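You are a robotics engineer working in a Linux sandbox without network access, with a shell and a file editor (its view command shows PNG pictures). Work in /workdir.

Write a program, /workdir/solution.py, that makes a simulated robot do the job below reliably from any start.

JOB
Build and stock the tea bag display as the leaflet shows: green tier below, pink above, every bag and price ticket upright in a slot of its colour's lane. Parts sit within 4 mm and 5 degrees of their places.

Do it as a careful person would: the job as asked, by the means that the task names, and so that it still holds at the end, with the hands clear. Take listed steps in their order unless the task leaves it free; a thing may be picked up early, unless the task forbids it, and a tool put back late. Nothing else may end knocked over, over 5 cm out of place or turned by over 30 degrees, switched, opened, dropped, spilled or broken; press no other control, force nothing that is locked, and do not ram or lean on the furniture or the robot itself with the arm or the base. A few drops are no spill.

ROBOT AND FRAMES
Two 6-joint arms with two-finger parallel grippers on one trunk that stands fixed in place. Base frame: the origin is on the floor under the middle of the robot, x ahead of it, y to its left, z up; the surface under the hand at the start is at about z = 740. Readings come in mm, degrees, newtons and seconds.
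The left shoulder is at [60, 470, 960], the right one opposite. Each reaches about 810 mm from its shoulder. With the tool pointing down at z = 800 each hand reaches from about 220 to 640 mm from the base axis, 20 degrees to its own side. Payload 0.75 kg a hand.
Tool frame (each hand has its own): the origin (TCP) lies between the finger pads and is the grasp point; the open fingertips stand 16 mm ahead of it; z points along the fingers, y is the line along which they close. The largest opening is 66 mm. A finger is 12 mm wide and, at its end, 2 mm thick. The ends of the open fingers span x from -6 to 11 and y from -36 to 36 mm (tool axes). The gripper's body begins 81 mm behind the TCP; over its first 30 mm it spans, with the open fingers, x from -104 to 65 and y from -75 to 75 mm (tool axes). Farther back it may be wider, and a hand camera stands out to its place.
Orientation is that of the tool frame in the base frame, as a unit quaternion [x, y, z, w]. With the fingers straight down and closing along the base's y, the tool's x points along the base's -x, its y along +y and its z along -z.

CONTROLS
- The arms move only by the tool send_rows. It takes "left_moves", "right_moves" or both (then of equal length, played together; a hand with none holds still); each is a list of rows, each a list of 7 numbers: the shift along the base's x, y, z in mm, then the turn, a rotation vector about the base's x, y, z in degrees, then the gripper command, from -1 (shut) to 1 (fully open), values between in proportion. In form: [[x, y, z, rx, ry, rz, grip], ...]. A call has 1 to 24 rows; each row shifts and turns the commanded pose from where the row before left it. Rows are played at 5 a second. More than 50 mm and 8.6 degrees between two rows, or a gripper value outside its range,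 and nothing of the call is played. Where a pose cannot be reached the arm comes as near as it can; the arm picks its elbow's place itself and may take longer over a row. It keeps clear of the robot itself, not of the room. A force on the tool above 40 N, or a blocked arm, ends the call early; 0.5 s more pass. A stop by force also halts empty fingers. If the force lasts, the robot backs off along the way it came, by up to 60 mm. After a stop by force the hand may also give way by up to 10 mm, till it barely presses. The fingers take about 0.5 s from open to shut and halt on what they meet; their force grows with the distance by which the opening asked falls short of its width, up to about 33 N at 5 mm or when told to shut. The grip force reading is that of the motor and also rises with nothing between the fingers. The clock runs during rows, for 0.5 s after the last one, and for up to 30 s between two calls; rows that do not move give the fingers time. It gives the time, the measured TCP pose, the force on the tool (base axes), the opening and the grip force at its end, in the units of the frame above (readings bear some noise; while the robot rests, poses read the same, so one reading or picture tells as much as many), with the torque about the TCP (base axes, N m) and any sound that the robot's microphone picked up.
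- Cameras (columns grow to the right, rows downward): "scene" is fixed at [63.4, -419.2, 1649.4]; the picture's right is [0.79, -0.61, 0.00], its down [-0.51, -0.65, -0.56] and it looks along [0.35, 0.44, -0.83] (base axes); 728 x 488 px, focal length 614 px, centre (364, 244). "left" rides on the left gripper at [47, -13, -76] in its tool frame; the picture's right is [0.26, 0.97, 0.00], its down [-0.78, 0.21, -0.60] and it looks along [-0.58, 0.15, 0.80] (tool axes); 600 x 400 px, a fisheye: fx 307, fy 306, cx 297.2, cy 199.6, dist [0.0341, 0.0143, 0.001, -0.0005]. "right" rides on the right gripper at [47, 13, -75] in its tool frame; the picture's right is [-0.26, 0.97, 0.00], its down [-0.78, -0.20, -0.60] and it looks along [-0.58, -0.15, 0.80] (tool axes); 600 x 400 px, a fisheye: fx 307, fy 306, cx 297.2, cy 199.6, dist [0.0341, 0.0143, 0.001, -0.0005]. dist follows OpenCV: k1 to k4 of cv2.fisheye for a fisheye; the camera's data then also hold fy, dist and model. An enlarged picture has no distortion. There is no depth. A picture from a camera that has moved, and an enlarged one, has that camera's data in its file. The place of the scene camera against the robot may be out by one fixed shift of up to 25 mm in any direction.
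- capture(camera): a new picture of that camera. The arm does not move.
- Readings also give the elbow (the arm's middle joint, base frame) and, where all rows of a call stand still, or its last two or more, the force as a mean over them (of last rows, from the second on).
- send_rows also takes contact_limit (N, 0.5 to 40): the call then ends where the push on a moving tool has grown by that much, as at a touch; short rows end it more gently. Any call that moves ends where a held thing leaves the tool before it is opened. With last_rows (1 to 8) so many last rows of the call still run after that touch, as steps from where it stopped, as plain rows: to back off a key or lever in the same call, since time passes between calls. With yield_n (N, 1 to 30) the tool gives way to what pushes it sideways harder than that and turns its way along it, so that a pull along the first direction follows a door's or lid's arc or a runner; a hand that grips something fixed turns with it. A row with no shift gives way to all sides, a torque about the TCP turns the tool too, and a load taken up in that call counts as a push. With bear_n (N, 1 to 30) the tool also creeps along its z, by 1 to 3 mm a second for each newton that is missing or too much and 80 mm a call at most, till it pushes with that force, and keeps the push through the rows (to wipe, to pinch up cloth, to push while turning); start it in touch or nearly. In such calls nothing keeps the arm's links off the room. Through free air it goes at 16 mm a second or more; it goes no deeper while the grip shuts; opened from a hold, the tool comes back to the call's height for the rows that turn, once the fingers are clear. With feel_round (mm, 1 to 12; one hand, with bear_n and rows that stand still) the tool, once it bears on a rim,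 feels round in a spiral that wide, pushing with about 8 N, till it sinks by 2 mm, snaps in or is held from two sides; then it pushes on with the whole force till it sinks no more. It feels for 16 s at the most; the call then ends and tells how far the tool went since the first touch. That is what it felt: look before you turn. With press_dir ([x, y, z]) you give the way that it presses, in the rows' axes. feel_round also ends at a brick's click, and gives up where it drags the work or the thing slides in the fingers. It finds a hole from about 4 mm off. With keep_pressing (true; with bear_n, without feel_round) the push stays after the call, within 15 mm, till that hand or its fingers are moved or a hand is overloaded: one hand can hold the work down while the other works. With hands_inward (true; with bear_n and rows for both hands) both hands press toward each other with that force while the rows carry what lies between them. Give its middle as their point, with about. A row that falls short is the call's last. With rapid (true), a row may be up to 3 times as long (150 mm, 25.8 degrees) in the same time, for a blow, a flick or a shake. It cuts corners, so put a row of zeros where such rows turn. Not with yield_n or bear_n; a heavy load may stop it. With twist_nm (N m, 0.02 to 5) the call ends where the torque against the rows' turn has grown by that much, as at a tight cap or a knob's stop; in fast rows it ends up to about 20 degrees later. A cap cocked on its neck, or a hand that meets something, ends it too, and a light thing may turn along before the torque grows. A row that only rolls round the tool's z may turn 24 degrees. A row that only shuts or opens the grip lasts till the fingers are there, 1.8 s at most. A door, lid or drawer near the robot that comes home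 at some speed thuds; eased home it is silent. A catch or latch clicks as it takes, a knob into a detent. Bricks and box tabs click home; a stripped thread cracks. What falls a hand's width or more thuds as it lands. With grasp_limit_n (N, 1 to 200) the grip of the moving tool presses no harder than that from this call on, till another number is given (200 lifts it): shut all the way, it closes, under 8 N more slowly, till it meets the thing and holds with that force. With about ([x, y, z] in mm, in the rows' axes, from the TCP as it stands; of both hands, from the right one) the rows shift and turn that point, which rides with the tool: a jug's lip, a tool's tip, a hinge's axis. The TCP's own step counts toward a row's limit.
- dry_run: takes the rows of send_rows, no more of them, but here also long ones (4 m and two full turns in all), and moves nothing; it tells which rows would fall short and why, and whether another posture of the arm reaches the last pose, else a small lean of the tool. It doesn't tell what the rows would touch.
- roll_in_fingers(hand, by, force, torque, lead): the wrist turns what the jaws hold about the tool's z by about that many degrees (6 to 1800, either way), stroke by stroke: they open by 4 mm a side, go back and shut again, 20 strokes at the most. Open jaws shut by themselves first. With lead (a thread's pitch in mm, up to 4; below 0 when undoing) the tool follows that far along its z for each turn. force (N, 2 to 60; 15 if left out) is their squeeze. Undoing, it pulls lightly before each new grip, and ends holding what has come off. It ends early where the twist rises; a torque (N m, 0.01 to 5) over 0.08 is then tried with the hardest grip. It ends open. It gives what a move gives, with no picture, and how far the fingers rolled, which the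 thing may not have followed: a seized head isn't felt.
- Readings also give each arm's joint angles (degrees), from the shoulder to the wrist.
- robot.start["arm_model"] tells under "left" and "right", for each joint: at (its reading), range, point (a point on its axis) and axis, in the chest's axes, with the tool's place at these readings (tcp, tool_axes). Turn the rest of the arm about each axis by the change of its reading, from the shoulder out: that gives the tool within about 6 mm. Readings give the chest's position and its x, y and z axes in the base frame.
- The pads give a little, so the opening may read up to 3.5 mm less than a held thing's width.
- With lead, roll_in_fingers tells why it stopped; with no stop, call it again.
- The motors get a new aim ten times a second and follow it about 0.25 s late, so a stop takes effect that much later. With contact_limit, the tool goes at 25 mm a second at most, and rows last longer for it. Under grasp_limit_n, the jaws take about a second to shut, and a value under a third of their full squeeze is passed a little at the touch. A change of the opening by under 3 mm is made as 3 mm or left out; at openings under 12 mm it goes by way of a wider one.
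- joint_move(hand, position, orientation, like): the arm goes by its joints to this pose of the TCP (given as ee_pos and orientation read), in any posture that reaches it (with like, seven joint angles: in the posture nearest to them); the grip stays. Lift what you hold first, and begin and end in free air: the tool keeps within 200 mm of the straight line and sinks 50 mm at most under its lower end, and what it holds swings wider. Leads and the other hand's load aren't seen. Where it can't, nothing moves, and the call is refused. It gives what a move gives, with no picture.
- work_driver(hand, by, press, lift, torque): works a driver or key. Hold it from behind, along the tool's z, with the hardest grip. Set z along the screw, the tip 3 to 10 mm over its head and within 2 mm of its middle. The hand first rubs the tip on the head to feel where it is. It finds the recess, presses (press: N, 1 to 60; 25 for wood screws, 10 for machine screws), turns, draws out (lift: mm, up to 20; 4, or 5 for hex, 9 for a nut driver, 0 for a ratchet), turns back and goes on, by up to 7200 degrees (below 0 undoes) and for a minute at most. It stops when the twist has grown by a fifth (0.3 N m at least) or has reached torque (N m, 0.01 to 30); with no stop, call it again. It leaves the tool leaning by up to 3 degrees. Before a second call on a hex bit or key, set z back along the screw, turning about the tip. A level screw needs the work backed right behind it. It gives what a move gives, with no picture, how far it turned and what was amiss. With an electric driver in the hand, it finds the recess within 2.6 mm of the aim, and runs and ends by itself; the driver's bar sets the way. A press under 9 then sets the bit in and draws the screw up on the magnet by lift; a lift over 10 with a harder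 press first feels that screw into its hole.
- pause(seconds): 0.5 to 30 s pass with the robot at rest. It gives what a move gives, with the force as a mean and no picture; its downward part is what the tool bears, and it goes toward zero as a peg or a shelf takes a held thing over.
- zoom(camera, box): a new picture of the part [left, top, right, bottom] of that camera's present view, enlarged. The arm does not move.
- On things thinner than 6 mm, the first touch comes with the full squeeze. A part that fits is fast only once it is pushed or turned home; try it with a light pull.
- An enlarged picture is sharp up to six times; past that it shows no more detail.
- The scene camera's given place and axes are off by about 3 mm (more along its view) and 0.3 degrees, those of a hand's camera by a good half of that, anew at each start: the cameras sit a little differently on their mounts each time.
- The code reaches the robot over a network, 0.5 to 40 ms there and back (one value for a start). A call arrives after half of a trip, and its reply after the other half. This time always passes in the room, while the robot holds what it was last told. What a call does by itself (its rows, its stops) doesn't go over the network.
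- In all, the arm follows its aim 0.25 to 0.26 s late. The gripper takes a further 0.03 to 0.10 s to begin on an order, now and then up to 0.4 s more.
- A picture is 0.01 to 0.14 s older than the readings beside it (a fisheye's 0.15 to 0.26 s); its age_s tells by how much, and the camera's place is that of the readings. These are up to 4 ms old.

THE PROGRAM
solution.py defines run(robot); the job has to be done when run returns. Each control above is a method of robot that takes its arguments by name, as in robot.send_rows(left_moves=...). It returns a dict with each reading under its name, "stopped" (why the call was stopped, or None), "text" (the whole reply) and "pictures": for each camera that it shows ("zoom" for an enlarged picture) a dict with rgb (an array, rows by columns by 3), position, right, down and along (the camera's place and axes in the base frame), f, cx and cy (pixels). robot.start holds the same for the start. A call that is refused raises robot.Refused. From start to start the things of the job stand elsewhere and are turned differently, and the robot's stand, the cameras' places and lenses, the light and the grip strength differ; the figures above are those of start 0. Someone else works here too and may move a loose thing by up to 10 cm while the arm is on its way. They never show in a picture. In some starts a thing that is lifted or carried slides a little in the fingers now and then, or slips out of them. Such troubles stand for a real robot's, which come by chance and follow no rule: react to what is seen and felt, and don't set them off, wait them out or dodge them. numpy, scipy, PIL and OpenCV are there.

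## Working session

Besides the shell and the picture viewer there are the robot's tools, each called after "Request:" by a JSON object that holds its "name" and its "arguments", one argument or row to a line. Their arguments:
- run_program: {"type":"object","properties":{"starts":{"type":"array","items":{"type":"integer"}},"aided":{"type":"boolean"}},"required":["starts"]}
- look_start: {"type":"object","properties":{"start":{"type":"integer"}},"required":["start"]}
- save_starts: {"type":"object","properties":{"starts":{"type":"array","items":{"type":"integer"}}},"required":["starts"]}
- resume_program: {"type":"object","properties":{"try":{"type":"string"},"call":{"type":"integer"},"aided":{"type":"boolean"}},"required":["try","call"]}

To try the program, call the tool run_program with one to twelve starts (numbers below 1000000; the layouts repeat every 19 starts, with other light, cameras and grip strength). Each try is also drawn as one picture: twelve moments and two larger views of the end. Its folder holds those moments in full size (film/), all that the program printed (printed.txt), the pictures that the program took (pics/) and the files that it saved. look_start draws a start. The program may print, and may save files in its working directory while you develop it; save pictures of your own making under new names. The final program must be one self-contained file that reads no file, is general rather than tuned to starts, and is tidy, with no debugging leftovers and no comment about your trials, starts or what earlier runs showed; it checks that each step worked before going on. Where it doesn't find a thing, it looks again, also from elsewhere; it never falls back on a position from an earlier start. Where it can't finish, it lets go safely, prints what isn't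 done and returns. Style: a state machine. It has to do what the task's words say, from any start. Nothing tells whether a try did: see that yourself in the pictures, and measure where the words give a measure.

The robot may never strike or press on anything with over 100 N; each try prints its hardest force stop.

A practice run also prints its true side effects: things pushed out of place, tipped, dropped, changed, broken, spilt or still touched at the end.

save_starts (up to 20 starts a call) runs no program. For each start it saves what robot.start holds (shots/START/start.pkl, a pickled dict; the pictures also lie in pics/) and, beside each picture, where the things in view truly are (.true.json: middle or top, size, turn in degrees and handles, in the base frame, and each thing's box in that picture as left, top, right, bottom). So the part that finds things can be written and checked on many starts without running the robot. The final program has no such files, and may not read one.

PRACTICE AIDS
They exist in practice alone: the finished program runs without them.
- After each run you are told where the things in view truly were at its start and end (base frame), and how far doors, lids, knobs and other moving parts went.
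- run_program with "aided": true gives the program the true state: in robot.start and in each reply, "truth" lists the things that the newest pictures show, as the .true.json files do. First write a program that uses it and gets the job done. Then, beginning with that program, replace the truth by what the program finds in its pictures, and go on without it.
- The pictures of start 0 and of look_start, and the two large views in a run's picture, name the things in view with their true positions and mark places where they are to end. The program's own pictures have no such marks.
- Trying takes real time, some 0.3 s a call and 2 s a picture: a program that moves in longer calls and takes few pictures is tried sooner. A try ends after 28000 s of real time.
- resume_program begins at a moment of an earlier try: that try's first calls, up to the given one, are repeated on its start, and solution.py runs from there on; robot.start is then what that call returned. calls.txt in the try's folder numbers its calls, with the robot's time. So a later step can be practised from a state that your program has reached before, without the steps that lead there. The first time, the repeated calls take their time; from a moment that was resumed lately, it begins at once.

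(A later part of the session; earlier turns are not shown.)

```bash
cd /workdir; cat src/e_plan.py src/f_sight.py
```

```text
# ---------------------------------------------------------------- keeping clear

def skin(low, high, spacing):
    """Points all over the surface of a box."""
    axes = [np.linspace(a, b, int(np.ceil((b - a) / spacing)) + 1) for a, b in zip(low, high)]
    grid = np.stack(np.meshgrid(*axes, indexing="ij"), -1).reshape(-1, 3)
    return grid[(np.isclose(grid, low) | np.isclose(grid, high)).any(1)]


HAND_BODY = np.vstack([skin((-20, -75, -105), (20, 75, -81), 19), skin((20, -26, -100), (65, 26, -75), 18),
                       skin((-106, -28, -150), (-20, 28, -103), 20), skin((-119, -28, -150), (-106, 28, -114), 19)])


def hand_points(opening):
    """Points on the gripper, in tool axes."""
    fingers = []
    for z in (16, 8, 0, -10, -20, -32, -44, -56, -68):
        grown, thick = min((16 - z) / 71, 1), min(2 + 0.4 * (16 - z), 25)
        for x in np.linspace(-6 - 24 * grown, 11 + 19 * grown, 2 + int(3 * grown)):
            fingers += [(x, side * (opening / 2 + y), z) for side in (1, -1) for y in (0, thick)]
    return np.vstack([fingers, HAND_BODY])


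def hull_points(thing):
    hull = thing.hull
    if len(hull.cylinders):
        radius, angles = hull.cylinders[0, 2], np.arange(8) * np.pi / 4
        return np.array([(radius * np.cos(a), radius * np.sin(a), z)
                         for a in angles for z in np.linspace(hull.low[2], hull.high[2], 10)])
    return np.vstack([skin(low, high, 15) for low, high in zip(hull.lows, hull.highs)])


def distances(things, points, radii, cap=30.0):
    """From each ball to the table or the nearest hull, up to a cap."""
    nearest = np.minimum(points[:, 2] - TABLE_Z - radii, cap)
    for thing in things:
        hull, world = thing.hull, thing.world()
        half = np.abs(world[:3, :3]) @ (hull.high - hull.low) / 2 + cap
        off = np.abs(points - apply(world, hull.middle))
        near = np.flatnonzero((off - half).max(1) < radii)
        if len(near):
            local = apply(inverse(world), points[near])[:, None]
            out = np.maximum(hull.lows - local, local - hull.highs)
            if len(hull.cylinders):
                out[..., 0] = np.linalg.norm(local[..., :2], axis=-1) - hull.cylinders[:, 2]
                out[..., 1] = -np.inf
            apart = np.linalg.norm(np.maximum(out, 0), axis=-1) + np.minimum(out.max(-1), 0)
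            nearest[near] = np.minimum(nearest[near], apart.min(1) - radii[near])
    return nearest


def clearances(arm, postures, points, things):
    """For each posture, how near the forearm and the points (tool axes) come to anything."""
    along = np.array([[0, 0.6, 0.4, 0], [0, 0.4, 0.6, 0], [0, 0.2, 0.8, 0], [0, 0, 1, 0], [0, 0, 0.7, 0.3]])
    radii = np.r_[30, 30, 38, 42, 38, np.zeros(len(points))]
    chains = [arm.link.chain(q) for q in postures]
    balls = np.concatenate([np.vstack([along @ joints, apply(tool, points)]) for joints, tool, _ in chains])
    return distances(things, balls, np.tile(radii, len(chains))).reshape(len(chains), -1).min(1)


def sweep(start, goal):
    return np.linspace(start, goal, int(np.abs((goal - start) * (6, 6, 4, 2, 2, 2)).max() / 9) + 2)


def exits_from(arm, tool):
    """Ways out of a pose: none, straight ones, and a rise after which the shoulder lifts the arm."""
    home = unit((arm.link.shoulder - tool[:3, 3]) * (1, 1, 0))
    asides = [np.zeros(3)] + [way * far for way in (home, np.array([-1.0, 0, 0])) for far in (50, 110)]
    asides += [np.array([0, side * 70.0, 0]) for side in (1, -1)]
    heights = (0, 25, 45, 65, 90, 125, 170)
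    lines = [arm.line(tool, shifted(tool, aside + UP * up)) for aside in asides for up in heights]
    lifts = [np.vstack([line, sweep(line[-1], line[-1] - (0, by, 0, 0, 0, 0))[1:]])
             for line in lines[:3] if line is not None for by in (7, 14, 22)]
    return [arm.joints_for(tool)[None]] + [line for line in lines[1:] if line is not None] + lifts


def find_route(arm, goal, points, things):
    """Stretches of joint angles that take the tool to the goal pose, clear of all things."""
    ends = [arm.tool(), goal]
    if arm.link.slack(arm.joints_for(goal)) < 0.6:
        raise Trouble(f"the {arm.name} cannot reach")
    exits = [exits_from(arm, end) for end in ends]
    at_ends = clearances(arm, [ways[0][0] for ways in exits], points, things) - 1.0
    straight = arm.line(*ends)
    if straight is not None and norm(gap(*ends)[:3]) < 150:
        if clearances(arm, straight, points, things).min() >= min(*at_ends, 8):
            return [straight]

    @functools.cache
    def room(end, index):
        return clearances(arm, exits[end][index], points, things)

    def exit_clear(end, index, margin):
        return room(end, index).min() >= min(at_ends[end], margin, 8) and (index == 0 or room(end, index)[-1] >= margin)

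    def length(pair):
        out, back = exits[0][pair[0]], exits[1][pair[1]]
        steps = np.diff([out[0], out[-1], back[-1], back[0]], axis=0) * (6, 5, 3, 1, 1, 1)
        return np.linalg.norm(steps, axis=1).sum() + 40 * np.count_nonzero(pair)

    pairs = sorted(itertools.product(*(range(len(ways)) for ways in exits)), key=length)
    for margin, tries in ((22, 120), (10, 600), (4, 2000)):
        usable = (pair for pair in pairs if exit_clear(0, pair[0], margin) and exit_clear(1, pair[1], margin))
        for first, last in itertools.islice(usable, tries):
            across = sweep(exits[0][first][-1], exits[1][last][-1])
            ramp = np.arange(len(across)) * 2.0
            need = np.minimum(np.minimum(at_ends[0] + ramp + 99 * first, at_ends[1] + ramp[::-1] + 99 * last), margin)
            if all((clearances(arm, across[part], points, things) >= need[part]).all()
                   for part in (slice(None, None, 6), slice(None))):
                return [s for s in (exits[0][first], across, exits[1][last][::-1]) if len(s) > 1]
    raise Trouble(f"the {arm.name} finds no free way")


# ---------------------------------------------------------------- choosing a grip

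@dataclass(frozen=True)
class Grip:
    """A pinch of a part's faces, with the wrist tilted to the arm's own side in their plane."""

    tilt: float
    camera_above: bool
    offset: float

    def in_part(self, kind, arm):
        down = turn("z", arm.outward * (90 if self.camera_above else -90)) @ np.diag([-1.0, 1, -1])
        return pose((0, self.offset, kind.grip_height), turn("x", -arm.outward * self.tilt) @ down)

    def cost(self):
        view = ((self.tilt - 22) / 22) ** 2 if self.camera_above else 3 + (self.tilt / 25) ** 2
        return view + (max(self.tilt - 35, 0) / 7) ** 2 + (self.offset / 18) ** 2


def grips_for(kind):
    return [Grip(tilt, above, offset) for offset in kind.offsets for above in (True, False)
            for tilt in (0, 8, 15, 22, 28, 34, 40, 45, 50) if kind is not TIER or tilt <= 45]


def grip_costs(arm, kind, place, things=None):
    """For each grip: how ill it suits a part at this place, and the part's best spin."""
    grips = grips_for(kind)
    costs = np.full((len(grips), len(kind.spins)), np.inf)
    points = hand_points(kind.opening)
    for i, grip in enumerate(grips):
        found = []
        for j, degrees in enumerate(kind.spins):
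            tool = place @ pose(rot=spin("z", degrees)) @ grip.in_part(kind, arm)
            postures = [arm.link.solve(t) for t in (tool, shifted(tool, UP * kind.rise))]
            slack = min(arm.link.slack(q) for q in postures)
            if slack > 1.2:
                found.append((6 / slack + (postures[0][3] / 60) ** 2 + (postures[0][5] / 200) ** 2, j, postures))
        for cost, j, postures in sorted(found, key=lambda f: f[0])[:None if things else 1]:
            if cost < costs[i].min():
                room = clearances(arm, postures, points, things).min() if things else 30.0
                costs[i, j] = cost + 16 / (room + 1 - kind.room) if room > kind.room else np.inf
    return costs.min(1), np.array(kind.spins)[costs.argmin(1)]


# ---------------------------------------------------------------- keeping track of the things

def agrees(tally, share=0.6, least=8):
    return tally[0] >= max(least, share * tally[1])


def disagrees(tally):
    return tally[1] >= 24 and tally[0] < 0.4 * tally[1]


class Table:
    """Everything on the table, and what the hands' cameras have shown of it."""

    IN_SEAT = np.array([0.5, 0.3, 0.1, 0.15, 0.3, 0.4])

    def __init__(self):
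        self.belief = Belief()
        self.green, self.pink = make_tier("green"), make_tier("pink")
        self.stores = [make_caddy(), make_caddy(), make_post_stand(), make_ticket_stand()]
        self.holders = [self.green, self.pink] + self.stores
        self.leaflet = make_leaflet()
        self.parts = []
        for holder in self.holders:
            self.belief.add(holder, ON_TABLE)
        for seat in (seat for store in self.stores for seat in store.seats):
            part = self.belief.add(make_part(seat.kind), self.IN_SEAT)
            part.pose, part.parent = seat.place, seat.holder
            part.sit_on(seat)
            self.parts.append(part)

    def things(self, without=()):
        return [t for t in self.holders + self.parts + [self.leaflet] if t.found and t not in without]

    def missing(self):
        return [holder for holder in self.holders if not holder.found]

    def targets(self, view):
        eye = view.pose()[:3, 3]
        return [t for t in self.things() if t.shape is not None and len(t.shape.rims)
                and norm(apply(t.world(), t.shape.middle) - eye) < 560 and view.may_show(t)]

    def look(self, arm):
        """Takes a picture and corrects the belief by it; what has moved is left out of the fit."""
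        self.view = view = arm.view()
        belief, targets = self.belief, self.targets(view)
        fixed = [t for t in targets if t.parent is None]
        for holder in fixed:
            belief.loosen(holder, ON_TABLE * 0.08)
        doubt = min([norm(belief.doubt(t, arm.camera, t.place())) for t in fixed], default=0)
        guess = belief.swing(view, targets, min(doubt / 2, 9)) if doubt > 4 else None
        reaches = (10, 6, 3, 1.5) if doubt > 4 else (3.5, 1.5)
        before = belief.snapshot()
        tallies = belief.fit([view], targets, reaches, guess)
        if any(disagrees(tally) for tally in tallies.values()):
            belief.restore(before)
            trusted = [t for t in targets if not disagrees(tallies[t])]
            tallies.update(belief.fit([view], trusted, reaches, guess))
        self.tallies = collections.defaultdict(lambda: np.zeros(2, int), tallies)
        return self.tallies

    def refit(self, thing, spread, guesses=(np.zeros(6),), pivot=None, reaches=(4, 2, 1.5)):
        """Lets one thing move in the last picture, from each guess. True if it then lies on its edges."""
        before, fits = self.belief.snapshot(), []
        for guess in guesses:
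            self.belief.loosen(thing, spread, pivot)
            state = np.zeros(len(self.belief.cov))
            state[thing.columns] = guess
            tally = sum(self.belief.fit([self.view], thing.family(), reaches, state).values())
            if agrees(tally):
                fits.append((2 * tally[0] - tally[1] + 20 * tally[0] / tally[1], tally, self.belief.snapshot()))
            self.belief.restore(before)
        if fits:
            _, self.tallies[thing], after = max(fits, key=lambda fit: fit[0])
            self.belief.restore(after)
        return bool(fits)

    def recheck(self, part):
        """Measures anew, in the last picture, how a part stands in its seat."""
        leans = (0, 5, -5) if part.kind is TICKET else (0,)
        guesses = [np.array([0, 0, 0, 0, lean - rotvec(part.pose[:3, :3])[1], 0]) for lean in leans]
        return self.refit(part, part.kind.play, guesses)

    def locate(self, holder):
        """Searches the last picture for a holder that stands on the table."""
        view, family = self.view, holder.family()
        marks = holder.marks + [mark for seat in holder.seats if seat.part
                                for mark in part_marks(seat.kind, *seat.place[:3, 3])]
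        x, y = view.on_level(view.centre, TABLE_Z)[:2]
        for score, place in candidates([view], marks, (x - 260, x + 260, y - 300, y + 300), np.arange(-60, 61, 4), 3):
            if score < 0.65 or distances(self.things(family), place[None, :3, 3] + UP * 20, np.zeros(1))[0] < 15:
                continue
            before = self.belief.snapshot()
            self.belief.put(holder, place, None, ON_TABLE * 25)
            for thing in family:
                thing.found = True
                if thing.kind in (BAG, TICKET) and not thing.checked:
                    self.read_colour(thing)
            tallies = self.belief.fit([view], self.targets(view), (12, 8, 4, 2))
            own = [tallies.get(t, np.zeros(2)) for t in family if len(t.shape.rims)]
            if agrees(sum(own), 0.7, 34) and all(agrees(tally, 0.4, 4) for tally in own):
                self.tallies.update(tallies)
                return True
            self.belief.restore(before)
            for thing in family:
                thing.found = False
        return False

    def read_colour(self, part):
        spots = skin((-6, -14, part.kind.grip_height - 6), (6, 14, part.kind.grip_height + 2), 3)
        pixels = self.view.project(apply(part.world(), spots))
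        part.colour = max(TAGS, key=lambda colour: self.view.share_at(pixels, MATERIALS.index(colour)).sum())
        part.shape = part_shape(part.kind, part.colour)
```

```bash
cd /workdir; cat src/g_job.py
```

```text
# ---------------------------------------------------------------- the job

@dataclass(eq=False)
class Task:
    """One part's way to one seat. The spins turn a round part's frame at either end."""

    arm: Arm
    part: Thing
    seat: Seat
    grip: Grip
    spins: tuple
    cost: float
    jams: int = 0


class Costs:
    """What the grips cost at each place, worked out when first asked for."""

    RELAY = 9.0

    def __init__(self, table, arms):
        self.table, self.arms = table, arms

    @functools.cache
    def at(self, arm, spot, careful, part):
        if not careful:
            return grip_costs(arm, spot.kind, spot.world())
        without = [part] + ([spot.part] if isinstance(spot, Seat) else [])
        return grip_costs(arm, spot.kind, spot.world(), self.table.things(without))

    def direct(self, part, seat, careful=(True, True), source=None, arms=None):
        tasks = []
        for arm in arms or self.arms:
            ends = [self.at(arm, spot, care, part if care else None) for spot, care in zip((source or part, seat), careful)]
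            grips = grips_for(part.kind)
            total = ends[0][0] + ends[1][0] + [grip.cost() for grip in grips]
            i = int(total.argmin())
            tasks.append(Task(arm, part, seat, grips[i], (ends[0][1][i], ends[1][1][i]), total[i]))
        return min(tasks, key=lambda task: task.cost)

    def route(self, part, seat, careful=(True, True)):
        """The cost of the best way and its first leg: direct, or by a free seat that both hands reach."""
        task = self.direct(part, seat, careful)
        best = (task.cost, task)
        for relay in seat.holder.seats if task.cost > self.RELAY else ():
            if relay.kind is seat.kind and relay.part is None and relay is not seat:
                first = self.direct(part, relay, careful)
                cost = first.cost + self.RELAY + self.direct(part, seat, careful[1:] * 2, relay).cost
                best = min(best, (cost, first), key=lambda way: way[0])
        return best


class Job:
    """The state machine. Each state does one step, checks it and returns the next state."""

    OVERVIEWS = [(420, 130), (520, 190), (460, 340), (530, 440), (450, 520), (340, 230), (490, 90), (560, 300), (480, 600), (350, 420)]
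    HOVER = 10.0
    PATIENCE = 6
    INSPECTIONS = {1: ("green", 0), 4: ("pink", -50)}
    NUDGES = np.array([(0, 0, 0), (0, 0, 0), (0, 1.5, 0), (0, -1.5, 0), (1.5, 0, 0), (-1.5, 0, 0)])

    def __init__(self, robot):
        self.robot, self.table = robot, Table()
        self.belief = self.table.belief
        self.arms = [Arm(robot, side, self.belief) for side in HANDS]
        self.away, self.inspected, self.setbacks = set(), set(), 0
        self.task = self.waiting = self.second_leg = None
        self.front = self.back = self.stack = None

    def run(self, state=None):
        state = state or self.survey
        while state is not None:
            try:
                state = state()
            except (Trouble, self.robot.Refused) as trouble:
                print(f"Setback: {trouble}")
                self.setbacks += 1
                state = self.recover if self.setbacks < self.PATIENCE else None

    # ------------------------------------------------------------ moving about

    def rest_pose(self, arm):
        return pose((270, arm.outward * 500, 1080)) @ Grip(22, True, 0).in_part(TIER, arm)

    def travel(self, arm, goal):
        """Takes the tool, with its load, to a pose; the other arm makes room first."""
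        for other in self.away - {arm}:
            self.rest(other)
        self.away.add(arm)
        arm.sync()
        points, load = hand_points(arm.opening), arm.load.family() if arm.load else []
        if load:
            points = np.vstack([points, apply(arm.load.pose, hull_points(arm.load))])
        arm.follow(find_route(arm, goal, points, self.table.things(load)), 30 if load else 42)

    def rest(self, arm):
        self.travel(arm, self.rest_pose(arm))
        self.away.remove(arm)

    def overview(self, arm, x, y):
        goals = [pose((x, arm.outward * y, z)) @ Grip(32, True, 0).in_part(TIER, arm) for z in (1000, 970, 940, 910)]
        self.travel(arm, next((goal for goal in goals if arm.link.slack(arm.joints_for(goal)) > 2), goals[-1]))
        self.table.look(arm)
        for holder in self.table.missing():
            self.table.locate(holder)

    # ------------------------------------------------------------ states: what to do

    def survey(self):
        table = self.table
        for arm in self.arms:
            arm.jump(arm.joints_for(self.rest_pose(arm)))
        for spots in (self.OVERVIEWS[:5], self.OVERVIEWS[5:]):
            for arm in self.arms:
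                for spot in spots:
                    self.overview(arm, *spot)
            if not table.missing():
                table.leaflet.pose, table.leaflet.found = pose(table.green.place() + (88, 0, 0)), True
                return self.choose
        raise Trouble("not found: " + ", ".join(map(str, table.missing())))

    def stages(self):
        """The seats to fill, step by step as on the leaflet."""
        green, pink = self.table.green, self.table.pink
        steps = [(green, BAG), (green, POST), (green, TIER), (pink, BAG), (pink, TICKET)]
        return [[seat for seat in tier.seats if seat.kind is kind] for tier, kind in steps]

    def choose(self):
        if self.front is None:
            self.lay_out()
        if not self.front.filled() or self.waiting or self.stack.part:
            return self.choose_swap
        for step, seats in enumerate(self.stages()):
            if not all(seat.filled() for seat in seats):
                self.inspected.discard(step)
                self.task = self.next_task([seat for seat in seats if not seat.filled()])
                return self.approach
            if step in self.INSPECTIONS and step not in self.inspected:
                self.inspected.add(step)
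                return functools.partial(self.inspect, *self.INSPECTIONS[step])
        return self.finish

    def lay_out(self):
        """The display is built where the pink tier lies, in reach of both arms; that one waits behind."""
        table = self.table
        x, y = table.pink.place()[:2]

        def free_place(x, wanted):
            outline = hull_points(table.green)
            outline = outline[outline[:, 2] > 10]
            for y in sorted(np.arange(-150, 151, 3) + table.pink.place()[1], key=lambda y: abs(y - wanted)):
                points = outline + (x, y, TABLE_Z + 20) - UP * 10
                if distances([t for store in table.stores for t in store.family()], points, np.zeros(len(points))).min() > 13:
                    return flat_pose(x, y, TABLE_Z, 0)
            raise Trouble("no room for the tiers")

        self.front = Seat(None, TIER, free_place(x, 0), 0, "green")
        self.back = Seat(None, TIER, free_place(x + 144, 0), 0, "pink")
        self.stack = Seat(None, TIER, shifted(self.front.place, UP * 40), 0, "pink")

    def choose_swap(self):
        """One hand holds the pink tier aside while the other brings the green one to the front."""
        table, costs = self.table, Costs(self.table, self.arms)
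        if self.waiting and self.front.filled():
            self.task, self.waiting = self.waiting, None
            return self.carry
        if self.waiting:
            self.rest(self.waiting.arm)
            free = [arm for arm in self.arms if arm is not self.waiting.arm]
            self.task = costs.direct(table.green, self.front, arms=free)
        elif self.front.filled():
            self.task = costs.direct(table.pink, self.back)
        else:
            ways = []
            for one, other in (self.arms, self.arms[::-1]):
                rest = costs.direct(table.green, self.front, (True, False), arms=[other]).cost
                direct, by_stack = (costs.direct(table.pink, seat, (True, False), arms=[one])
                                    for seat in (self.back, self.stack))
                onward = costs.direct(table.pink, self.back, (False, False), self.stack).cost
                ways += [(rest + direct.cost, direct), (rest + by_stack.cost + onward, by_stack)]
            self.task = self.waiting = min(ways, key=lambda way: way[0])[1]
        return self.approach

    def next_task(self, seats):
        costs, kind = Costs(self.table, self.arms), seats[0].kind
        if self.second_leg:
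            (part, seat), self.second_leg = self.second_leg, None
            return costs.direct(part, seat)
        for seat in seats:
            if seat.part is not None and seat.suits(seat.part):
                return costs.direct(seat.part, seat)
        every = [seat for stage in self.stages() for seat in stage]
        later = [seat for seat in every if seat.kind is kind and not seat.filled()]
        parts = [p for p in self.table.parts + [self.table.pink] if p.kind is kind and not (p.seat in every and p.seat.filled())]
        table = np.array([[min(costs.route(part, seat, (seat in seats, False))[0], 1e3) if seat.suits(part) else 1e6
                           for seat in later] for part in parts])
        pairs = [(parts[i], later[j]) for i, j in zip(*linear_sum_assignment(table)) if later[j] in seats]
        ways = [(*costs.route(part, seat), seat) for part, seat in pairs if seat.part is None]

        def urgency(way):
            cost, task, seat = way
            return np.isfinite(cost), task.seat is not seat, seat.place[0, 3], task.grip.tilt > 34, task.arm in self.away, cost

        cost, task, seat = max(ways, key=urgency)
        if task.seat is not seat:
            self.second_leg = (task.part, seat)
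        return task

    # ------------------------------------------------------------ states: one part's way

    def grasp_pose(self):
        task = self.task
        return task.part.world() @ pose(rot=spin("z", task.spins[0])) @ task.grip.in_part(task.part.kind, task.arm)

    def seated_pose(self, above=0.0, twist=0.0):
        """The tool's pose that holds the part so far above its seat."""
        task = self.task
        place = task.seat.world() @ pose(self.NUDGES[task.jams] + UP * above, spin("z", task.spins[1] + twist))
        return place @ inverse(task.part.pose)

    def approach(self):
        arm, part = self.task.arm, self.task.part
        if not np.isfinite(self.task.cost):
            raise Trouble(f"the {part} or its place is out of reach")
        arm.set_opening(part.kind.opening)
        self.travel(arm, shifted(self.grasp_pose(), UP * part.kind.rise))
        if part.kind is not TIER:
            self.belief.loosen(part, (1.2, 1.0, 0.2, 0.4, 0.4, 1.0))
        self.table.look(arm)
        return self.grasp

    def grasp(self):
        arm, part = self.task.arm, self.task.part
        kind = part.kind
        arm.settle(shifted(self.grasp_pose(), UP * kind.rise), within=2.5)
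        arm.settle(self.grasp_pose(), within=1.5)
        arm.shut(kind.squeeze)
        if not kind.thickness - 4.5 < arm.opening < kind.thickness + 2:
            raise Trouble(f"the fingers missed the {part}")
        ideal = self.task.grip.in_part(kind, arm)
        off = inverse(ideal) @ inverse(self.grasp_pose() @ inverse(ideal)) @ arm.tool()
        slip = np.r_[off[:3, 3], rotvec(off[:3, :3])] * (1, 0, 1, 0, 1, 0)
        held = ideal @ pose(slip[:3], from_rotvec(slip[3:]))
        self.source = part.seat
        self.belief.put(part, inverse(held), arm.hand, (0.2, 0.5, 0.5, 0.5, 0.3, 0.3), ideal[:3, 3])
        part.sit_on(None)
        arm.load = part
        return self.lift

    def lift(self):
        arm, part = self.task.arm, self.task.part
        arm.move(shifted(arm.tool(), UP * part.kind.rise), 10)
        self.table.look(arm)
        return self.choose if self.task is self.waiting else self.carry

    def carry(self):
        self.travel(self.task.arm, self.seated_pose(self.task.seat.depth + self.HOVER))
        return self.align

    def offset(self):
        """Where the foot of the held part is, from its seat."""
        return self.task.part.place() - self.task.seat.world()[:3, 3]

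    def align(self):
        arm, part, seat = self.task.arm, self.task.part, self.task.seat
        for _ in range(3):
            self.table.look(arm)
            off = norm(self.offset()[:2])
            arm.settle(self.seated_pose(seat.depth + self.HOVER / 2), part.pose[:3, 3], part.kind.aim if seat.depth else 3)
            if off < 4:
                break
        return self.insert

    def insert(self):
        arm, part, seat = self.task.arm, self.task.part, self.task.seat
        floor = -part.kind.press
        twist = {"red": 0, "yellow": 1.3, "blue": 2.4}[part.colour] if part.kind is TICKET else 0
        for _ in range(4):
            before = self.offset()[2]
            aim = max(before - 12, floor)
            arm.move(self.seated_pose(aim, twist * (aim == floor)), 5, free=False)
            if aim == floor or before - self.offset()[2] < 3:
                break
        if self.offset()[2] > max(seat.depth / 2, 5) + max(floor, 0):
            return self.unjam
        if floor > 0:
            arm.settle(self.seated_pose(floor), part.pose[:3, 3], part.kind.aim)
        return self.release

    def unjam(self):
        task = self.task
        task.arm.move(self.seated_pose(task.seat.depth + self.HOVER))
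        if task.jams + 1 == len(self.NUDGES):
            raise Trouble(f"the {task.part} does not go in")
        task.jams += 1
        self.belief.loosen(task.part, (0, 1, 1, 1.5, 0, 0), UP * task.part.kind.grip_height)
        self.belief.loosen(task.seat.holder or self.table.green, ON_TABLE)
        return self.align

    def release(self):
        arm, part, seat = self.task.arm, self.task.part, self.task.seat
        aside = np.clip(self.offset() * (1, 1, 0), -3, 3) * (part.kind is BAG)
        arm.set_opening(part.kind.opening)
        arm.load = None
        part.sit_on(seat)
        spread = ON_TABLE * 3 if seat.holder is None else np.multiply(part.kind.play, 0.5)
        self.belief.put(part, shifted(seat.place, aside), seat.holder, spread)
        arm.move(shifted(arm.tool(), UP * part.kind.rise), 12)
        return self.verify

    def verify(self):
        arm, part, seat = self.task.arm, self.task.part, self.task.seat
        self.table.look(arm)
        if seat.holder is not None:
            self.table.recheck(part)
        self.judge(seat)
        return self.choose

    def judge(self, seat):
        part = seat.part
        part.checked = seat.holds_well() or part.redone >= 4
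        part.redone += not part.checked

    def inspect(self, colour, x):
        """Looks over a stocked tier with both hands; what is out of place gets set again."""
        tier = getattr(self.table, colour)
        for arm in sorted(self.arms, key=lambda arm: arm not in self.away):
            goals = [tier.world() @ pose((x, arm.outward * y, 180 - TIER.grip_height)) @ Grip(tilt, True, 0).in_part(TIER, arm)
                     for y in (30, 70, 110) for tilt in (28, 36, 44)]
            self.travel(arm, next((goal for goal in goals if arm.link.slack(arm.joints_for(goal)) > 3), goals[-1]))
            arm.set_opening(66)
            self.table.look(arm)
            for seat in tier.seats:
                if seat.part is not None and seat.part.checked and self.table.recheck(seat.part):
                    self.judge(seat)
        return self.choose

    def recover(self):
        if self.task is None:
            return None
        arm, part = self.task.arm, self.task.part
        if arm.load is not None:
            return None
        arm.set_opening(part.kind.opening)
        arm.move(shifted(arm.tool(), UP * part.kind.rise))
        self.table.look(arm)
        return self.choose

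    def finish(self):
        for arm in list(self.away):
            self.rest(arm)


def run(robot):
    Job(robot).run()
```

```bash
cd /workdir; cat dbg.py; cat resume.py; cat replay.py; cat brief.py; cat build.sh py; ls runs | tail -30
```

```text
# ---- dev instrumentation
import pickle,traceback,time,os
np.set_printoptions(suppress=True,linewidth=220,precision=1)
LOG=open('log.txt','w'); DUMP=dict(looks=[],moves=[]); CUR={'n':0}
def say(*a): print(*a,file=LOG,flush=True)
def six(a): return np.r_[a[:3,3],rotvec(a[:3,:3])]
def draw(tb,name):
    view=tb.view; im=np.clip(view.image*min(200/view.light,1.6),0,255).astype(np.uint8)
    for t in tb.targets(view):
        e=Edges(view,t,tb.belief.solids())
        if not len(e.points): continue
        e.search(1.5)
        for p,w,d in zip(e.predicted(),e.weight,e.misses()):
            c=(0,255,0) if w and abs(d)<max(1.5,.6*e.scale) else (255,255,0) if w else (0,255,255)
            cv2.circle(im,tuple(np.rint(p*16).astype(int)),12,c,-1,cv2.LINE_AA,4)
    cv2.putText(im,name,(4,14),0,.5,(255,255,255)); cv2.imwrite(f'L{name.split()[0]}.jpg',im[...,::-1],[1,88])
_look=Table.look
def look(s,arm,*a,**k):
    job=CUR['job']; before={b:b.world() for b in s.belief.bodies}; t0=time.process_time(); snap=s.belief.snapshot(); names=[str(b) if isinstance(b,Thing) else b.name for b in s.belief.bodies]
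    r=_look(s,arm,*a,**k); n=len(DUMP['looks']); tk=job.task
    idx=lambda sn:([(st,None if p is None else s.belief.bodies.index(p)) for st,p in sn[0]],sn[1].astype(np.float32))
    DUMP['looks'].append(dict(call=CUR['n'],side=arm.side,state=CUR['state'],joints=[x.joints for x in job.arms],before=idx(snap),after=idx(s.belief.snapshot()),names=names,found=[b.found for b in s.belief.bodies],mount=arm.mount,gains=arm.gains,opening=arm.opening,part=tk and s.belief.bodies.index(tk.part)))
    txt=f'   look {n} c{CUR["n"]} {time.process_time()-t0:.1f}s hand {gap(before[arm.hand],arm.hand.world())} all {sum(r.values(),np.zeros(2,int))}'
    bad=[f'{t}{v}' for t,v in r.items() if v[1]>=12 and v[0]<.6*v[1]]
    if tk and CUR['state'] not in('survey',):
        p=tk.part; top=(0,0,p.kind.grip_height)
        txt+=f' part {r[p]} '+(f'inhand {six(inverse(pose(top))@tk.grip.in_part(p.kind,arm)@p.pose@pose(top))} sd {s.belief.doubt(p,arm.hand,p.place())}' if arm.load else f'seat {six(inverse(p.seat.world()@pose(top))@p.world()@pose(top)) if p.seat else six(p.world())}')
    say(txt,'BAD '+' '.join(bad) if bad else ''); draw(s,f'{n:03d} {CUR["state"]} {tk.part if tk else ""}')
    return r
Table.look=look
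_loc=Table.locate
def loc(s,h):
    r=_loc(s,h)
    if r: say('   located',h,six(h.pose)[[0,1,5]],[f'{t.colour} {s.tallies[t]}' for t in h.family()]); draw(s,f'{len(DUMP["looks"])-1:03d} located')
    return r
Table.locate=loc
_follow=Arm.follow
def follow(s,st,*a,**k):
    q0=s.joints; r=_follow(s,st,*a,**k); goal=s.link.forward(st[-1][-1]); f=CUR['r'][s.side+'_ft_force']
    DUMP['moves'].append(dict(side=s.side,q0=q0,goal=st[-1][-1],q=s.joints,cmd=s.nominal.solve(s.command),sides=s.sides.copy(),free=k.get('free',a[1] if len(a)>1 else True),ok=r,load=s.load and s.load.name,f=f,path=np.vstack(st)))
    say(f'   move c{CUR["n"]} {s.side[0]} by {gap(s.link.forward(q0),goal)[:3]} off {gap(goal,s.pose)} f {np.array(f)} o {s.opening}',s.stopped or '')
    return r
Arm.follow=follow
class Spy:
    def __init__(s,r): s._r=r; s.start=r.start; s.Refused=r.Refused
    def __getattr__(s,k):
        def call(**a):
            r=getattr(s._r,k)(**a); CUR['n']+=1
            if 'stopped' in r and 'left_ee_pos' in r:
                CUR['r']=r; extra=[l for l in r['text'].split('\n') if not l.startswith(('left','right','chest','time'))]
                if extra or r['stopped']: say('   REPLY',k,extra,r['stopped'])
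            if r.get('truth'): DUMP.setdefault('truth',[]).append((CUR['n'],r['truth']))
            return r
        return call
def traced(name):
    f=getattr(Job,name)
    def g(s,*a,**k):
        CUR['state']=name
        if name in('approach','carry','align','recover','inspect','verify'): snap(s,name)
        if name=='approach':
            k_=s.task; say(f'TASK {k_.arm.side} {k_.part} from {k_.part.place()} to {k_.seat.world()[:3,3]} {k_.grip} cost {k_.cost:.1f} t={CUR["r"]["time_s"]}')
        elif name not in('choose',): say(' ',name,f'c{CUR["n"]}')
        try: r=f(s,*a,**k)
        except Exception as e: say('!'+repr(e)[:300]); raise
        if name=='grasp': say('   opening',s.task.arm.opening,CUR['r'][s.task.arm.side+'_grip_force'])
        return r
    g.__name__=name; setattr(Job,name,g)
for n_ in 'survey choose approach grasp lift carry align insert release verify finish recover unjam inspect search'.split():
    if hasattr(Job,n_): traced(n_)
_judge=Job.judge
def judge(s,seat):
    _judge(s,seat); p=seat.part; e=seat.errors()
    if not p.checked or p.kind is TICKET or e[0]>2.7: say(f'   judge {p} {six(inverse(seat.world())@p.world())} {s.table.tallies[p]} err {e[0]:.1f} {e[1]:.1f}','' if p.checked else 'REDO')
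Job.judge=judge
import sys,types,io,zlib,base64
def module():
    m=types.ModuleType(__name__); m.__dict__.update(globals()); sys.modules[__name__]=m
class Pk(pickle.Pickler):
    def persistent_id(s,o):
        if isinstance(o,Kind): return ('kind',o.name)
        if isinstance(o,Spy): return ('robot',0)
        if isinstance(o,(View,Edges,Shape,collections.defaultdict,types.MethodType)): return ('none',0)
        if isinstance(o,np.ndarray) and o.size>10000: return ('f32',o.astype(np.float32).tobytes(),o.shape)
class Un(pickle.Unpickler):
    def persistent_load(s,k):
        return {x.name:x for x in(BAG,POST,TICKET,TIER)}[k[1]] if k[0]=='kind' else s.robot if k[0]=='robot' else np.frombuffer(k[1],np.float32).reshape(k[2]).astype(float) if k[0]=='f32' else None
def snap(job,name):
    module(); b=io.BytesIO(); Pk(b).dump(job); DUMP.setdefault('snaps',[]).append((CUR['n'],name,zlib.compress(b.getvalue(),1)))
def unsnap(data,robot):
    module(); u=Un(io.BytesIO(zlib.decompress(data))); u.robot=robot; job=u.load(); t=job.table; t0=Table()
    for a,b in zip(t.holders+t.parts+[t.leaflet],t0.holders+t0.parts+[t0.leaflet]):
        a.hull,a.shape,a.marks=b.hull,b.shape,b.marks
        for k,v in b.__dict__.items(): a.__dict__.setdefault(k,v)
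        if a.kind in(BAG,TICKET) and a.colour: a.shape=part_shape(a.kind,a.colour)
    return job
def run(robot):
    t0=time.time(); DUMP['start']={k:v for k,v in robot.start.items()}; spy=Spy(robot)
    if 'RESUME' in globals():
        n,name,data,DUMP['start']=pickle.loads(base64.b64decode(RESUME)); job=unsnap(data,spy); CUR['n']=n; CUR['r']=robot.start
        for k,v in EXTRA.items(): job.__dict__.setdefault(k,v)
        first=lambda:getattr(job,name)
    else: job=Job(spy); first=None
    CUR['job']=job
    try: job.run(first()) if first else job.run()
    except Exception as e:
        say('!'+repr(e)); say('#'+traceback.format_exc().replace('\n','\n#')); print('EXC',CUR['state'],repr(e))
    try:
        if CUR['state']!='finish': robot.pause(seconds=1); robot.capture(camera='scene'); robot.capture(camera=job.task.arm.side)
    except Exception: pass
    for a in job.arms: say(a.side,np.array2string(a.link.errors,precision=2),six(inverse(a.mount)@a.camera.pose),np.array2string(a.extra_lag.ravel(),precision=2))
    say('real',time.time()-t0,'cpu',time.process_time()); pickle.dump(DUMP,open('dump.pkl','wb'))
"""resume.py RUN CALL [state] [EXTRA]: builds a dev solution that starts from the snapshot at/after that call"""
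import sys,pickle,base64,os
D=pickle.load(open(f'runs/{sys.argv[1]}/dump.pkl','rb')); c=int(sys.argv[2])
n,name,data=next(s for s in D['snaps'] if s[0]>=c)
st={k:v for k,v in D['start'].items() if k!='truth'}; st['pictures']={h:dict(st['pictures'][h],rgb=st['pictures'][h]['rgb'][::8,::8].copy()) for h in('left','right')}
name=sys.argv[3] if len(sys.argv)>3 else name
open('/tmp/res.py','w').write(f"\nRESUME={base64.b64encode(pickle.dumps((n,name,data,st))).decode()!r}\nEXTRA={sys.argv[4] if len(sys.argv)>4 else '{}'}\n")
os.system('./build.sh dbg.py /tmp/res.py '+os.environ.get('MORE','')); print('call',n,name)
"""rebuilds the belief and the view of one look of a run"""
from dev import *
exec(src())
np.set_printoptions(suppress=True,linewidth=220,precision=2)
def six(a): return np.r_[a[:3,3],rotvec(a[:3,:3])]
class Stub:
    Refused=Exception
    def __init__(s,st): s.start=st
_D={}
def dump(run):
    if run not in _D: _D[run]=pickle.load(open(f'runs/{run}/dump.pkl','rb'))
    return _D[run]
def picfile(run,n):
    fs=sorted((f for f in glob.glob(f'runs/{run}/pics/*.png') if not os.path.basename(f).startswith('000') and ('left' in f or 'right' in f)),key=lambda f:int(os.path.basename(f).split('_')[0]))
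    return fs[n]
def load(run,n,when='after'):
    D=dump(run); L=D['looks'][n]; st=D.get('start') or pickle.load(open(f'shots/{int(run.split("start")[1])%19}/start.pkl','rb'))
    job=Job(Stub(st)); B=job.belief; states,cov=L[when]
    for a,q in zip(job.arms,L['joints']): a.joints=q
    B.restore(([(s,None if p is None else B.bodies[p]) for s,p in states],cov.astype(float)))
    for b,f,name in zip(B.bodies,L['found'],L['names']):
        b.found=f
        if isinstance(b,Thing) and b.kind in (BAG,TICKET) and name.split()[0] in TAGS: b.colour=name.split()[0]; b.shape=part_shape(b.kind,b.colour)
    arm=job.arms[HANDS.index(L['side'])]; arm.mount,arm.gains,arm.opening=L['mount'],L['gains'],L['opening']
    job.table.view=View(loadpic(picfile(run,n)),arm.gains,arm.camera,np.eye(4))
    job.table.tallies=collections.defaultdict(lambda:np.zeros(2,int))
    return job,arm,(B.bodies[L['part']] if L['part'] is not None else None)
def show(job,things=None,k=3,box=None,dots=True):
    t=job.table; es=[Edges(t.view,b,job.belief.solids()) for b in (things or t.targets(t.view))]; es=[e for e in es if len(e.points)]
    for e in es: e.search(1.5)
    im=overlay(t.view,es if dots else [],k)
    return im if box is None else im[box[1]*k:box[3]*k,box[0]*k:box[2]*k]
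import sys,re
L=open(f'runs/{sys.argv[1]}/log.txt').read().split('\n'); out=[]; st=''
for l in L:
    if l.startswith('TASK'):
        m=re.match(r'TASK (\w)\w+ (.*) from .* to \[(.*)\] Grip\(tilt=(\d+), camera_above=(\w)\w+, offset=(-?\d+).*cost (\S+)',l); out.append(f'\n{m[1]} {m[2].replace(" tea bag","")} t{m[4]}{"" if m[5]=="T" else "v"}{"" if m[6]=="0" else " o"+m[6]}:')
    elif re.match(r'  \w',l): st=l.split()[0]; out.append(' '+st[:2].upper() if st in('grasp','align','insert') else ' *'+l.strip() if st not in('lift','carry','release','verify','survey') else '')
    elif l.startswith('   move') and st in('grasp','align'): out.append('.')
    elif l.startswith('   move') and st=='insert': out.append(re.sub(r'\s+',' ',' '+re.search(r'off (\[\s*\S+\s+\S+\s+\S+)',l)[1]+']').replace('[ ','['))
    elif l.startswith('   opening'): out.append(' '+l.split()[1])
    elif l.startswith('   look') and st=='verify': out.append(' V'+l.split()[1]+re.sub(r'\s+',' ',l[l.index('part')+4:l.index(']',l.index('seat'))+1]).replace('[ ','['))
    elif l.startswith('   REPLY') or l.startswith('!'): out.append('\n    '+l.strip()[:200])
    elif l.startswith('   judge'): out.append(' J:'+re.sub(r'\s+',' ',l[9:]).replace(' price ticket','T').replace(' tea bag',''))
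    elif l.startswith('real'): out.append('\n'+l)
print(''.join(out))
#!/bin/bash
# build.sh [extra files]: concatenates src/*.py (+ extras) into solution.py
cd /workdir; cat src/*.py "$@" > solution.py; python3 -m py_compile solution.py && wc -l solution.py
#!/bin/bash
rm -f /tmp/m.png; cd /workdir; PYTHONPATH=/workdir:$PYTHONPATH python3 "$@"
004_start1
004_start2
004_start3
005_start0
006_start0
006_start2
007_start7
008_start0
009_start0
010_start0
011_start0
012_start0
013_start0
014_start0
015_start0
016_start0
017_start0
017_start1
017_start10
017_start2
017_start3
017_start5
018_start10
018_start11
018_start14
018_start15
018_start4
018_start6
018_start7
018_start8
```

```bash
cd /workdir; for s in 4 10 11; do echo "=== $s"; grep -n -i "ticket" runs/018_start$s/log.txt | head -40; done
```

```text
=== 4
4:   located ticket stand [399.  323.4   1.1] ['None [0 0]', 'blue [13 13]', 'red [13 15]', 'yellow [15 15]']
6:   look 1 c8 0.0s hand [-2.8  3.2 -3.3  1.4  1.3  0.3] all [29 44] BAD blue price ticket[ 5 13]
11:   look 3 c14 0.1s hand [ 1.8  1.5 -0.2  0.3 -0.2 -0. ] all [114 135] BAD blue price ticket[ 7 14]
13:   look 4 c17 0.1s hand [ 0.   0.8 -0.1  0.1  0.   0.1] all [47 67] BAD yellow price ticket[ 3 14]
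118:   look 26 c125 0.2s hand [ 0.3  0.2 -0.1 -0.1  0.   0. ] all [336 544] part [32 35] seat [-0.9  0.1  0.  -0.  -0.1  0. ] BAD green tier[ 3 90] pink tier[ 7 75] blue price ticket[ 0 14]
144:   look 31 c148 0.1s hand [ 0.6 -0.9 -0.5 -0.1  0.   0. ] all [389 451] part [39 41] seat [ 0.1  0.1  0.  -0.  -0.   0.1] BAD blue price ticket[ 6 13]
150:   look 32 c152 0.1s hand [ 0.  -0.1 -0.4 -0.1  0.  -0.1] all [390 473] part [26 42] inhand [-0.1 -0.1  4.4 -0.1 -0.  -0.1] sd [0.6 0.9 0.4] BAD red price ticket[ 3 16]
435:   look 80 c420 0.1s hand [ 0.1  0.1 -0.2 -0.2  0.   0.1] all [227 308] part [24 35] seat [-0.4  0.   0.  -0.  -0.3  0.2] BAD red price ticket[ 7 14]
438:   look 81 c424 0.1s hand [-0.1 -0.6 -0.1 -0.2 -0.   0.1] all [266 316] part [41 45] seat [-0.4  0.7  0.  -0.2  0.1  0.1] BAD red price ticket[ 7 16]
445:   look 82 c429 0.1s hand [-0.2 -0.1 -0.1 -0.1  0.  -0. ] all [231 315] part [22 32] inhand [-0.  -0.6 -0.3  0.1  0.  -0.1] sd [0.5 0.9 0.4] BAD blue price ticket[ 0 22] yellow price ticket[ 3 17]
509:TASK left blue price ticket from [350.5 337.7 746. ] to [321.8 -94.5 907.1] Grip(tilt=28, camera_above=True, offset=0) cost 6.8 t=944.1
512:   look 93 c492 0.1s hand [ 1.5  1.   1.2  0.1 -0.2  0.1] all [ 97 118] part [10 20] seat [-0.1  0.5 -0.  -0.   0.3 -0.2] BAD blue price ticket[10 20]
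524:   look 94 c502 0.1s hand [ 0.2  0.5  0.4  0.1  0.  -0.2] all [ 93 131] part [ 0 18] inhand [ 0.   1.2 -7.2  0.5 -0.   0. ] sd [0.3 0.6 0.5] BAD blue price ticket[ 0 18]
528:   look 95 c506 0.2s hand [-0.  -0.  -0.3  0.1 -0.1  0.1] all [220 251] part [ 0 19] inhand [ 0.   1.2 -7.2  0.5 -0.   0. ] sd [0.3 0.6 0.5] BAD blue price ticket[ 0 19]
535:   look 96 c513 0.2s hand [-0.2 -0.1 -0.2 -0.   0.1  0. ] all [200 230] part [ 0 19] inhand [ 0.   1.2 -7.2  0.5 -0.   0. ] sd [0.3 0.6 0.5] BAD blue price ticket[ 0 19]
548:   look 97 c524 0.3s hand [-0.1 -0.1 -0.1  0.   0.   0. ] all [254 293] part [ 0 31] seat [ 0. -0. -0.  0.  0.  0.] BAD blue price ticket[ 0 31]
549:   judge blue price ticket [0. 0. 0. 0. 0. 0.] [ 0 31] err 0.0 0.0 
550:TASK left red price ticket from [394.3 337.4 746. ] to [317.9  71.4 907.4] Grip(tilt=15, camera_above=True, offset=0) cost 5.9 t=1018.7
558:   look 99 c532 0.0s hand [ 0.4  0.1  0.2 -0.   0.   0. ] all [63 88] part [13 26] inhand [ 0.2  0.3  1.   0.1 -0.1  0.1] sd [0.3 0.6 0.5] BAD red price ticket[13 26]
562:   look 100 c536 0.1s hand [-0.3  0.1 -0.7  0.  -0.1  0.1] all [115 143] part [18 35] inhand [ 0.2  0.3  1.   0.  -0.1  0. ] sd [0.2 0.5 0.5] BAD red price ticket[18 35]
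576:   judge red price ticket [ 0.   0.   0.   0.   1.4 -0.1] [31 34] err 0.6 1.4 
577:TASK left yellow price ticket from [437.7 336.8 746. ] to [319.9 -11.6 907.4] Grip(tilt=15, camera_above=True, offset=0) cost 5.7 t=1063.6
585:   look 103 c555 0.1s hand [ 0.2  0.1 -0.4 -0.  -0.1  0. ] all [54 75] part [11 29] inhand [-0.  -0.2  1.7 -0.1  0.  -0. ] sd [0.3 0.6 0.5] BAD yellow price ticket[11 29]
589:   look 104 c559 0.2s hand [ 0.5 -0.7 -0.4  0.1  0.  -0.1] all [136 185] part [15 36] inhand [ 0.2 -0.2  1.5 -0.1 -0.   0. ] sd [0.3 0.6 0.5] BAD yellow price ticket[15 36]
602:   judge yellow price ticket [-0.  -0.1 -0.   0.   0.1  0.4] [28 33] err 0.1 0.4 
605:   look 106 c573 0.2s hand [ 0.2 -0.2  0.4 -0.2 -0.   0. ] all [310 372] part [22 23] seat [ 0.1 -0.2 -0.   0.   0.1  0.4] BAD blue price ticket[ 0 12] red price ticket[10 24]
606:   judge red price ticket [ 0.  -0.   0.   0.   0.5 -0.9] [21 24] err 0.2 1.0 
607:   judge yellow price ticket [ 0.  -0.3  0.   0.1  0.2  0.6] [22 23] err 0.4 0.6 
610:   look 107 c579 0.3s hand [ 0.2 -0.2 -0.2  0.3 -0.1  0. ] all [346 390] part [22 23] seat [ 0.  -0.4  0.   0.1  0.   0.4] BAD blue price ticket[ 0 24]
611:   judge red price ticket [-0.  -0.   0.  -0.   0.2 -0.9] [11 12] err 0.1 0.9 
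612:   judge yellow price ticket [-0.  -0.4  0.   0.1 -0.1  0.2] [22 23] err 0.5 0.2 
=== 10
7:   located ticket stand [562.  370.8 -32.1] ['None [0 0]', 'blue [15 15]', 'red [11 14]', 'yellow [ 9 14]']
208:   look 42 c205 0.2s hand [-0.3 -0.2 -0.4  0.1  0.  -0.1] all [327 442] part [40 46] seat [-1.3 -0.2  0.1  0.  -0.2 -0.5] BAD yellow tea bag[11 39] red tea bag[11 38] red tea bag[ 7 27] yellow price ticket[ 5 13]
481:TASK left blue price ticket from [527.7 393.7 746. ] to [ 363.9 -118.7  906.9] Grip(tilt=34, camera_above=True, offset=0) cost 7.2 t=924.6
495:   look 93 c474 0.1s hand [ 0.5  0.4 -0.   0.2 -0.1 -0.1] all [77 96] part [ 0 14] inhand [  0.   -0.9 -11.6  -0.1  -0.    0. ] sd [0.5 0.5 0.5] BAD blue price ticket[ 0 14]
499:   look 94 c479 0.2s hand [ 0.1 -0.8  0.9 -0.  -0.1 -0.2] all [193 227] part [ 0 13] inhand [  0.   -0.9 -11.6  -0.1  -0.    0. ] sd [0.3 0.6 0.5] BAD blue price ticket[ 0 13]
506:   look 95 c486 0.3s hand [-0.5  0.7 -1.3  0.1  0.1  0.1] all [ 97 194] part [ 0 14] inhand [  0.   -0.9 -11.6  -0.1  -0.    0. ] sd [0.3 0.6 0.5] BAD yellow tea bag[ 0 20] blue tea bag[12 37] blue price ticket[ 0 14]
519:   look 96 c497 0.3s hand [ 0.1 -0.5 -0.6  0.1 -0.1 -0.1] all [255 291] part [ 0 31] seat [0. 0. 0. 0. 0. 0.] BAD blue price ticket[ 0 31]
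520:   judge blue price ticket [0. 0. 0. 0. 0. 0.] [ 0 31] err 0.0 0.0 
521:TASK left red price ticket from [563.5 367.9 746. ] to [363.6  47.3 907.4] Grip(tilt=15, camera_above=True, offset=0) cost 7.0 t=998.5
533:   look 99 c509 0.1s hand [-0.1 -0.  -0.8  0.  -0.1 -0.1] all [108 153] part [18 38] inhand [ 0.1 -0.8  0.3  0.  -0.1 -0.1] sd [0.2 0.6 0.5] BAD red price ticket[18 38]
547:   judge red price ticket [ 0.  -0.   0.   0.   1.3  0.2] [31 32] err 0.5 1.3 
548:TASK left yellow price ticket from [599.  341.9 746. ] to [363.8 -35.8 907.3] Grip(tilt=22, camera_above=True, offset=0) cost 5.8 t=1042.2
560:   look 103 c533 0.2s hand [ 0.4  0.3 -0.   0.1 -0.1 -0.1] all [171 213] part [19 33] inhand [ 0.1 -0.9  0.8  0.2 -0.1 -0.1] sd [0.2 0.5 0.5] BAD yellow price ticket[19 33]
570:   judge yellow price ticket [0.  0.  0.  0.  0.3 0.8] [27 32] err 0.1 0.8 
574:   judge red price ticket [-0.1 -0.2 -0.   0.1  1.8 -0.1] [22 25] err 0.7 1.8 
575:   judge yellow price ticket [-0.  -0.1  0.   0.  -0.5  0.6] [21 23] err 0.2 0.8 
578:   look 106 c551 0.3s hand [-0.2  0.  -0.1  0.1  0.   0.1] all [318 366] part [19 24] seat [-0.4 -0.1  0.   0.  -0.6  0.5] BAD blue price ticket[ 0 25]
579:   judge red price ticket [-0.1 -0.3 -0.   0.1 -0.7 -0.3] [ 9 12] err 0.5 0.8 
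580:   judge yellow price ticket [ 0.  -0.   0.1 -0.  -0.6  0.6] [19 24] err 0.2 0.9 
=== 11
6:   located ticket stand [481.  427.1  23.4] ['None [0 0]', 'blue [13 15]', 'red [15 15]', 'yellow [13 13]']
15:   look 4 c17 0.1s hand [-0.5  0.2 -0.2  0.1  0.1 -0.1] all [116 129] BAD red price ticket[ 6 14]
468:TASK left red price ticket from [479.  424.2 746. ] to [299.3  92.3 907.2] Grip(tilt=8, camera_above=True, offset=0) cost 7.5 t=880.4
470:   look 89 c447 0.1s hand [ 0.2  0.1 -0.3 -0.  -0.2  0.1] all [138 162] part [28 35] seat [ 0.5 -0.1 -0.   0.   0.   0.2] BAD blue price ticket[ 8 21]
476:   look 90 c451 0.1s hand [ 0.1  0.1 -0.2 -0.  -0.1  0.1] all [102 151] part [15 25] inhand [ 0.2 -1.2  1.8 -0.2 -0.   0.1] sd [0.3 0.4 0.5] BAD blue price ticket[ 7 17] yellow price ticket[ 1 26]
480:   look 91 c455 0.3s hand [-0.1  0.1 -0.  -0.1 -0.  -0. ] all [ 99 145] part [11 35] inhand [ 0.2 -1.2  1.8 -0.2 -0.   0.1] sd [0.2 0.4 0.5] BAD pink tier[26 44] red price ticket[11 35]
489:   judge red price ticket [ 0.1  0.   0.   0.   0.8 -0.4] [31 37] err 0.4 0.9 
490:TASK left blue price ticket from [438.7 407.1 746. ] to [298.8 -73.8 907.4] Grip(tilt=22, camera_above=True, offset=0) cost 6.9 t=916.6
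492:   look 93 c465 0.1s hand [ 0.4  0.3 -0.1 -0.  -0.   0. ] all [156 199] part [12 26] seat [-1.1  0.1 -0.  -0.  -0.   0. ] BAD blue price ticket[12 26] yellow price ticket[ 9 33]
503:   look 94 c474 0.1s hand [-0.  -0.1 -0.1 -0.   0.  -0. ] all [145 194] part [ 3 10] inhand [-0.   3.9 -8.1  0.7  0.  -0. ] sd [0.3 0.5 0.5] BAD yellow price ticket[ 0 38]
514:   look 96 c485 0.2s hand [-0.1 -0.3 -0.2 -0.  -0.   0. ] all [145 168] part [ 0 12] inhand [-0.   3.9 -8.1  0.7  0.  -0. ] sd [0.3 0.5 0.5] BAD blue price ticket[ 0 12]
527:   look 97 c496 0.3s hand [-0.  -0.   0.1 -0.1  0.1 -0. ] all [172 213] part [ 0 29] seat [-0.  0.  0.  0.  0.  0.] BAD blue price ticket[ 0 29]
528:   judge blue price ticket [0. 0. 0. 0. 0. 0.] [ 0 29] err 0.0 0.0 
529:TASK left yellow price ticket from [519.5 441.5 746. ] to [299.    9.4 907.4] Grip(tilt=15, camera_above=True, offset=0) cost 5.9 t=982.5
531:   look 98 c500 0.1s hand [ 0.1  0.  -0.2 -0.1  0.  -0.1] all [ 76 109] part [ 0 32] seat [-0.1 -0.  -0.   0.  -0.1  0. ] BAD yellow price ticket[ 0 32]
542:   look 99 c509 0.0s hand [ 0.1  0.1 -0.2  0.  -0.1  0. ] all [ 96 105] part [ 8 15] inhand [-0.1  3.1 -9.5  0.7  0.1 -0. ] sd [0.3 0.6 0.5] BAD yellow price ticket[ 8 15]
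552:   look 101 c519 0.2s hand [-0.1 -0.  -0.4 -0.1  0.1  0. ] all [138 182] part [ 0 18] inhand [-0.1  3.1 -9.5  0.7  0.1 -0. ] sd [0.3 0.6 0.5] BAD yellow price ticket[ 0 18]
564:   look 102 c529 0.3s hand [ 0.   0.1  0.   0.1  0.  -0. ] all [149 207] part [ 0 30] seat [ 0.  0. -0.  0.  0.  0.] BAD yellow price ticket[ 0 30]
565:   judge yellow price ticket [0. 0. 0. 0. 0. 0.] [ 0 30] err 0.0 0.0 
568:   look 103 c533 0.3s hand [ 0.1  0.  -0.1 -0.1  0.1 -0. ] all [361 421] part [ 0 24] seat [0. 0. 0. 0. 0. 0.] BAD blue price ticket[ 0 12] yellow price ticket[ 0 24]
569:   judge red price ticket [ 0.1  0.3  0.1 -0.  -0.2 -0.7] [23 25] err 0.3 0.7 
572:   look 104 c539 0.3s hand [-0.5 -0.  -0.5  0.1 -0.   0. ] all [294 371] part [ 0 23] seat [-0.  0. -0.  0.  0.  0.] BAD blue price ticket[ 0 25] yellow price ticket[ 0 23]
573:   judge red price ticket [ 0.   0.2  0.  -0.  -0.6 -1.1] [11 13] err 0.2 1.2 
```

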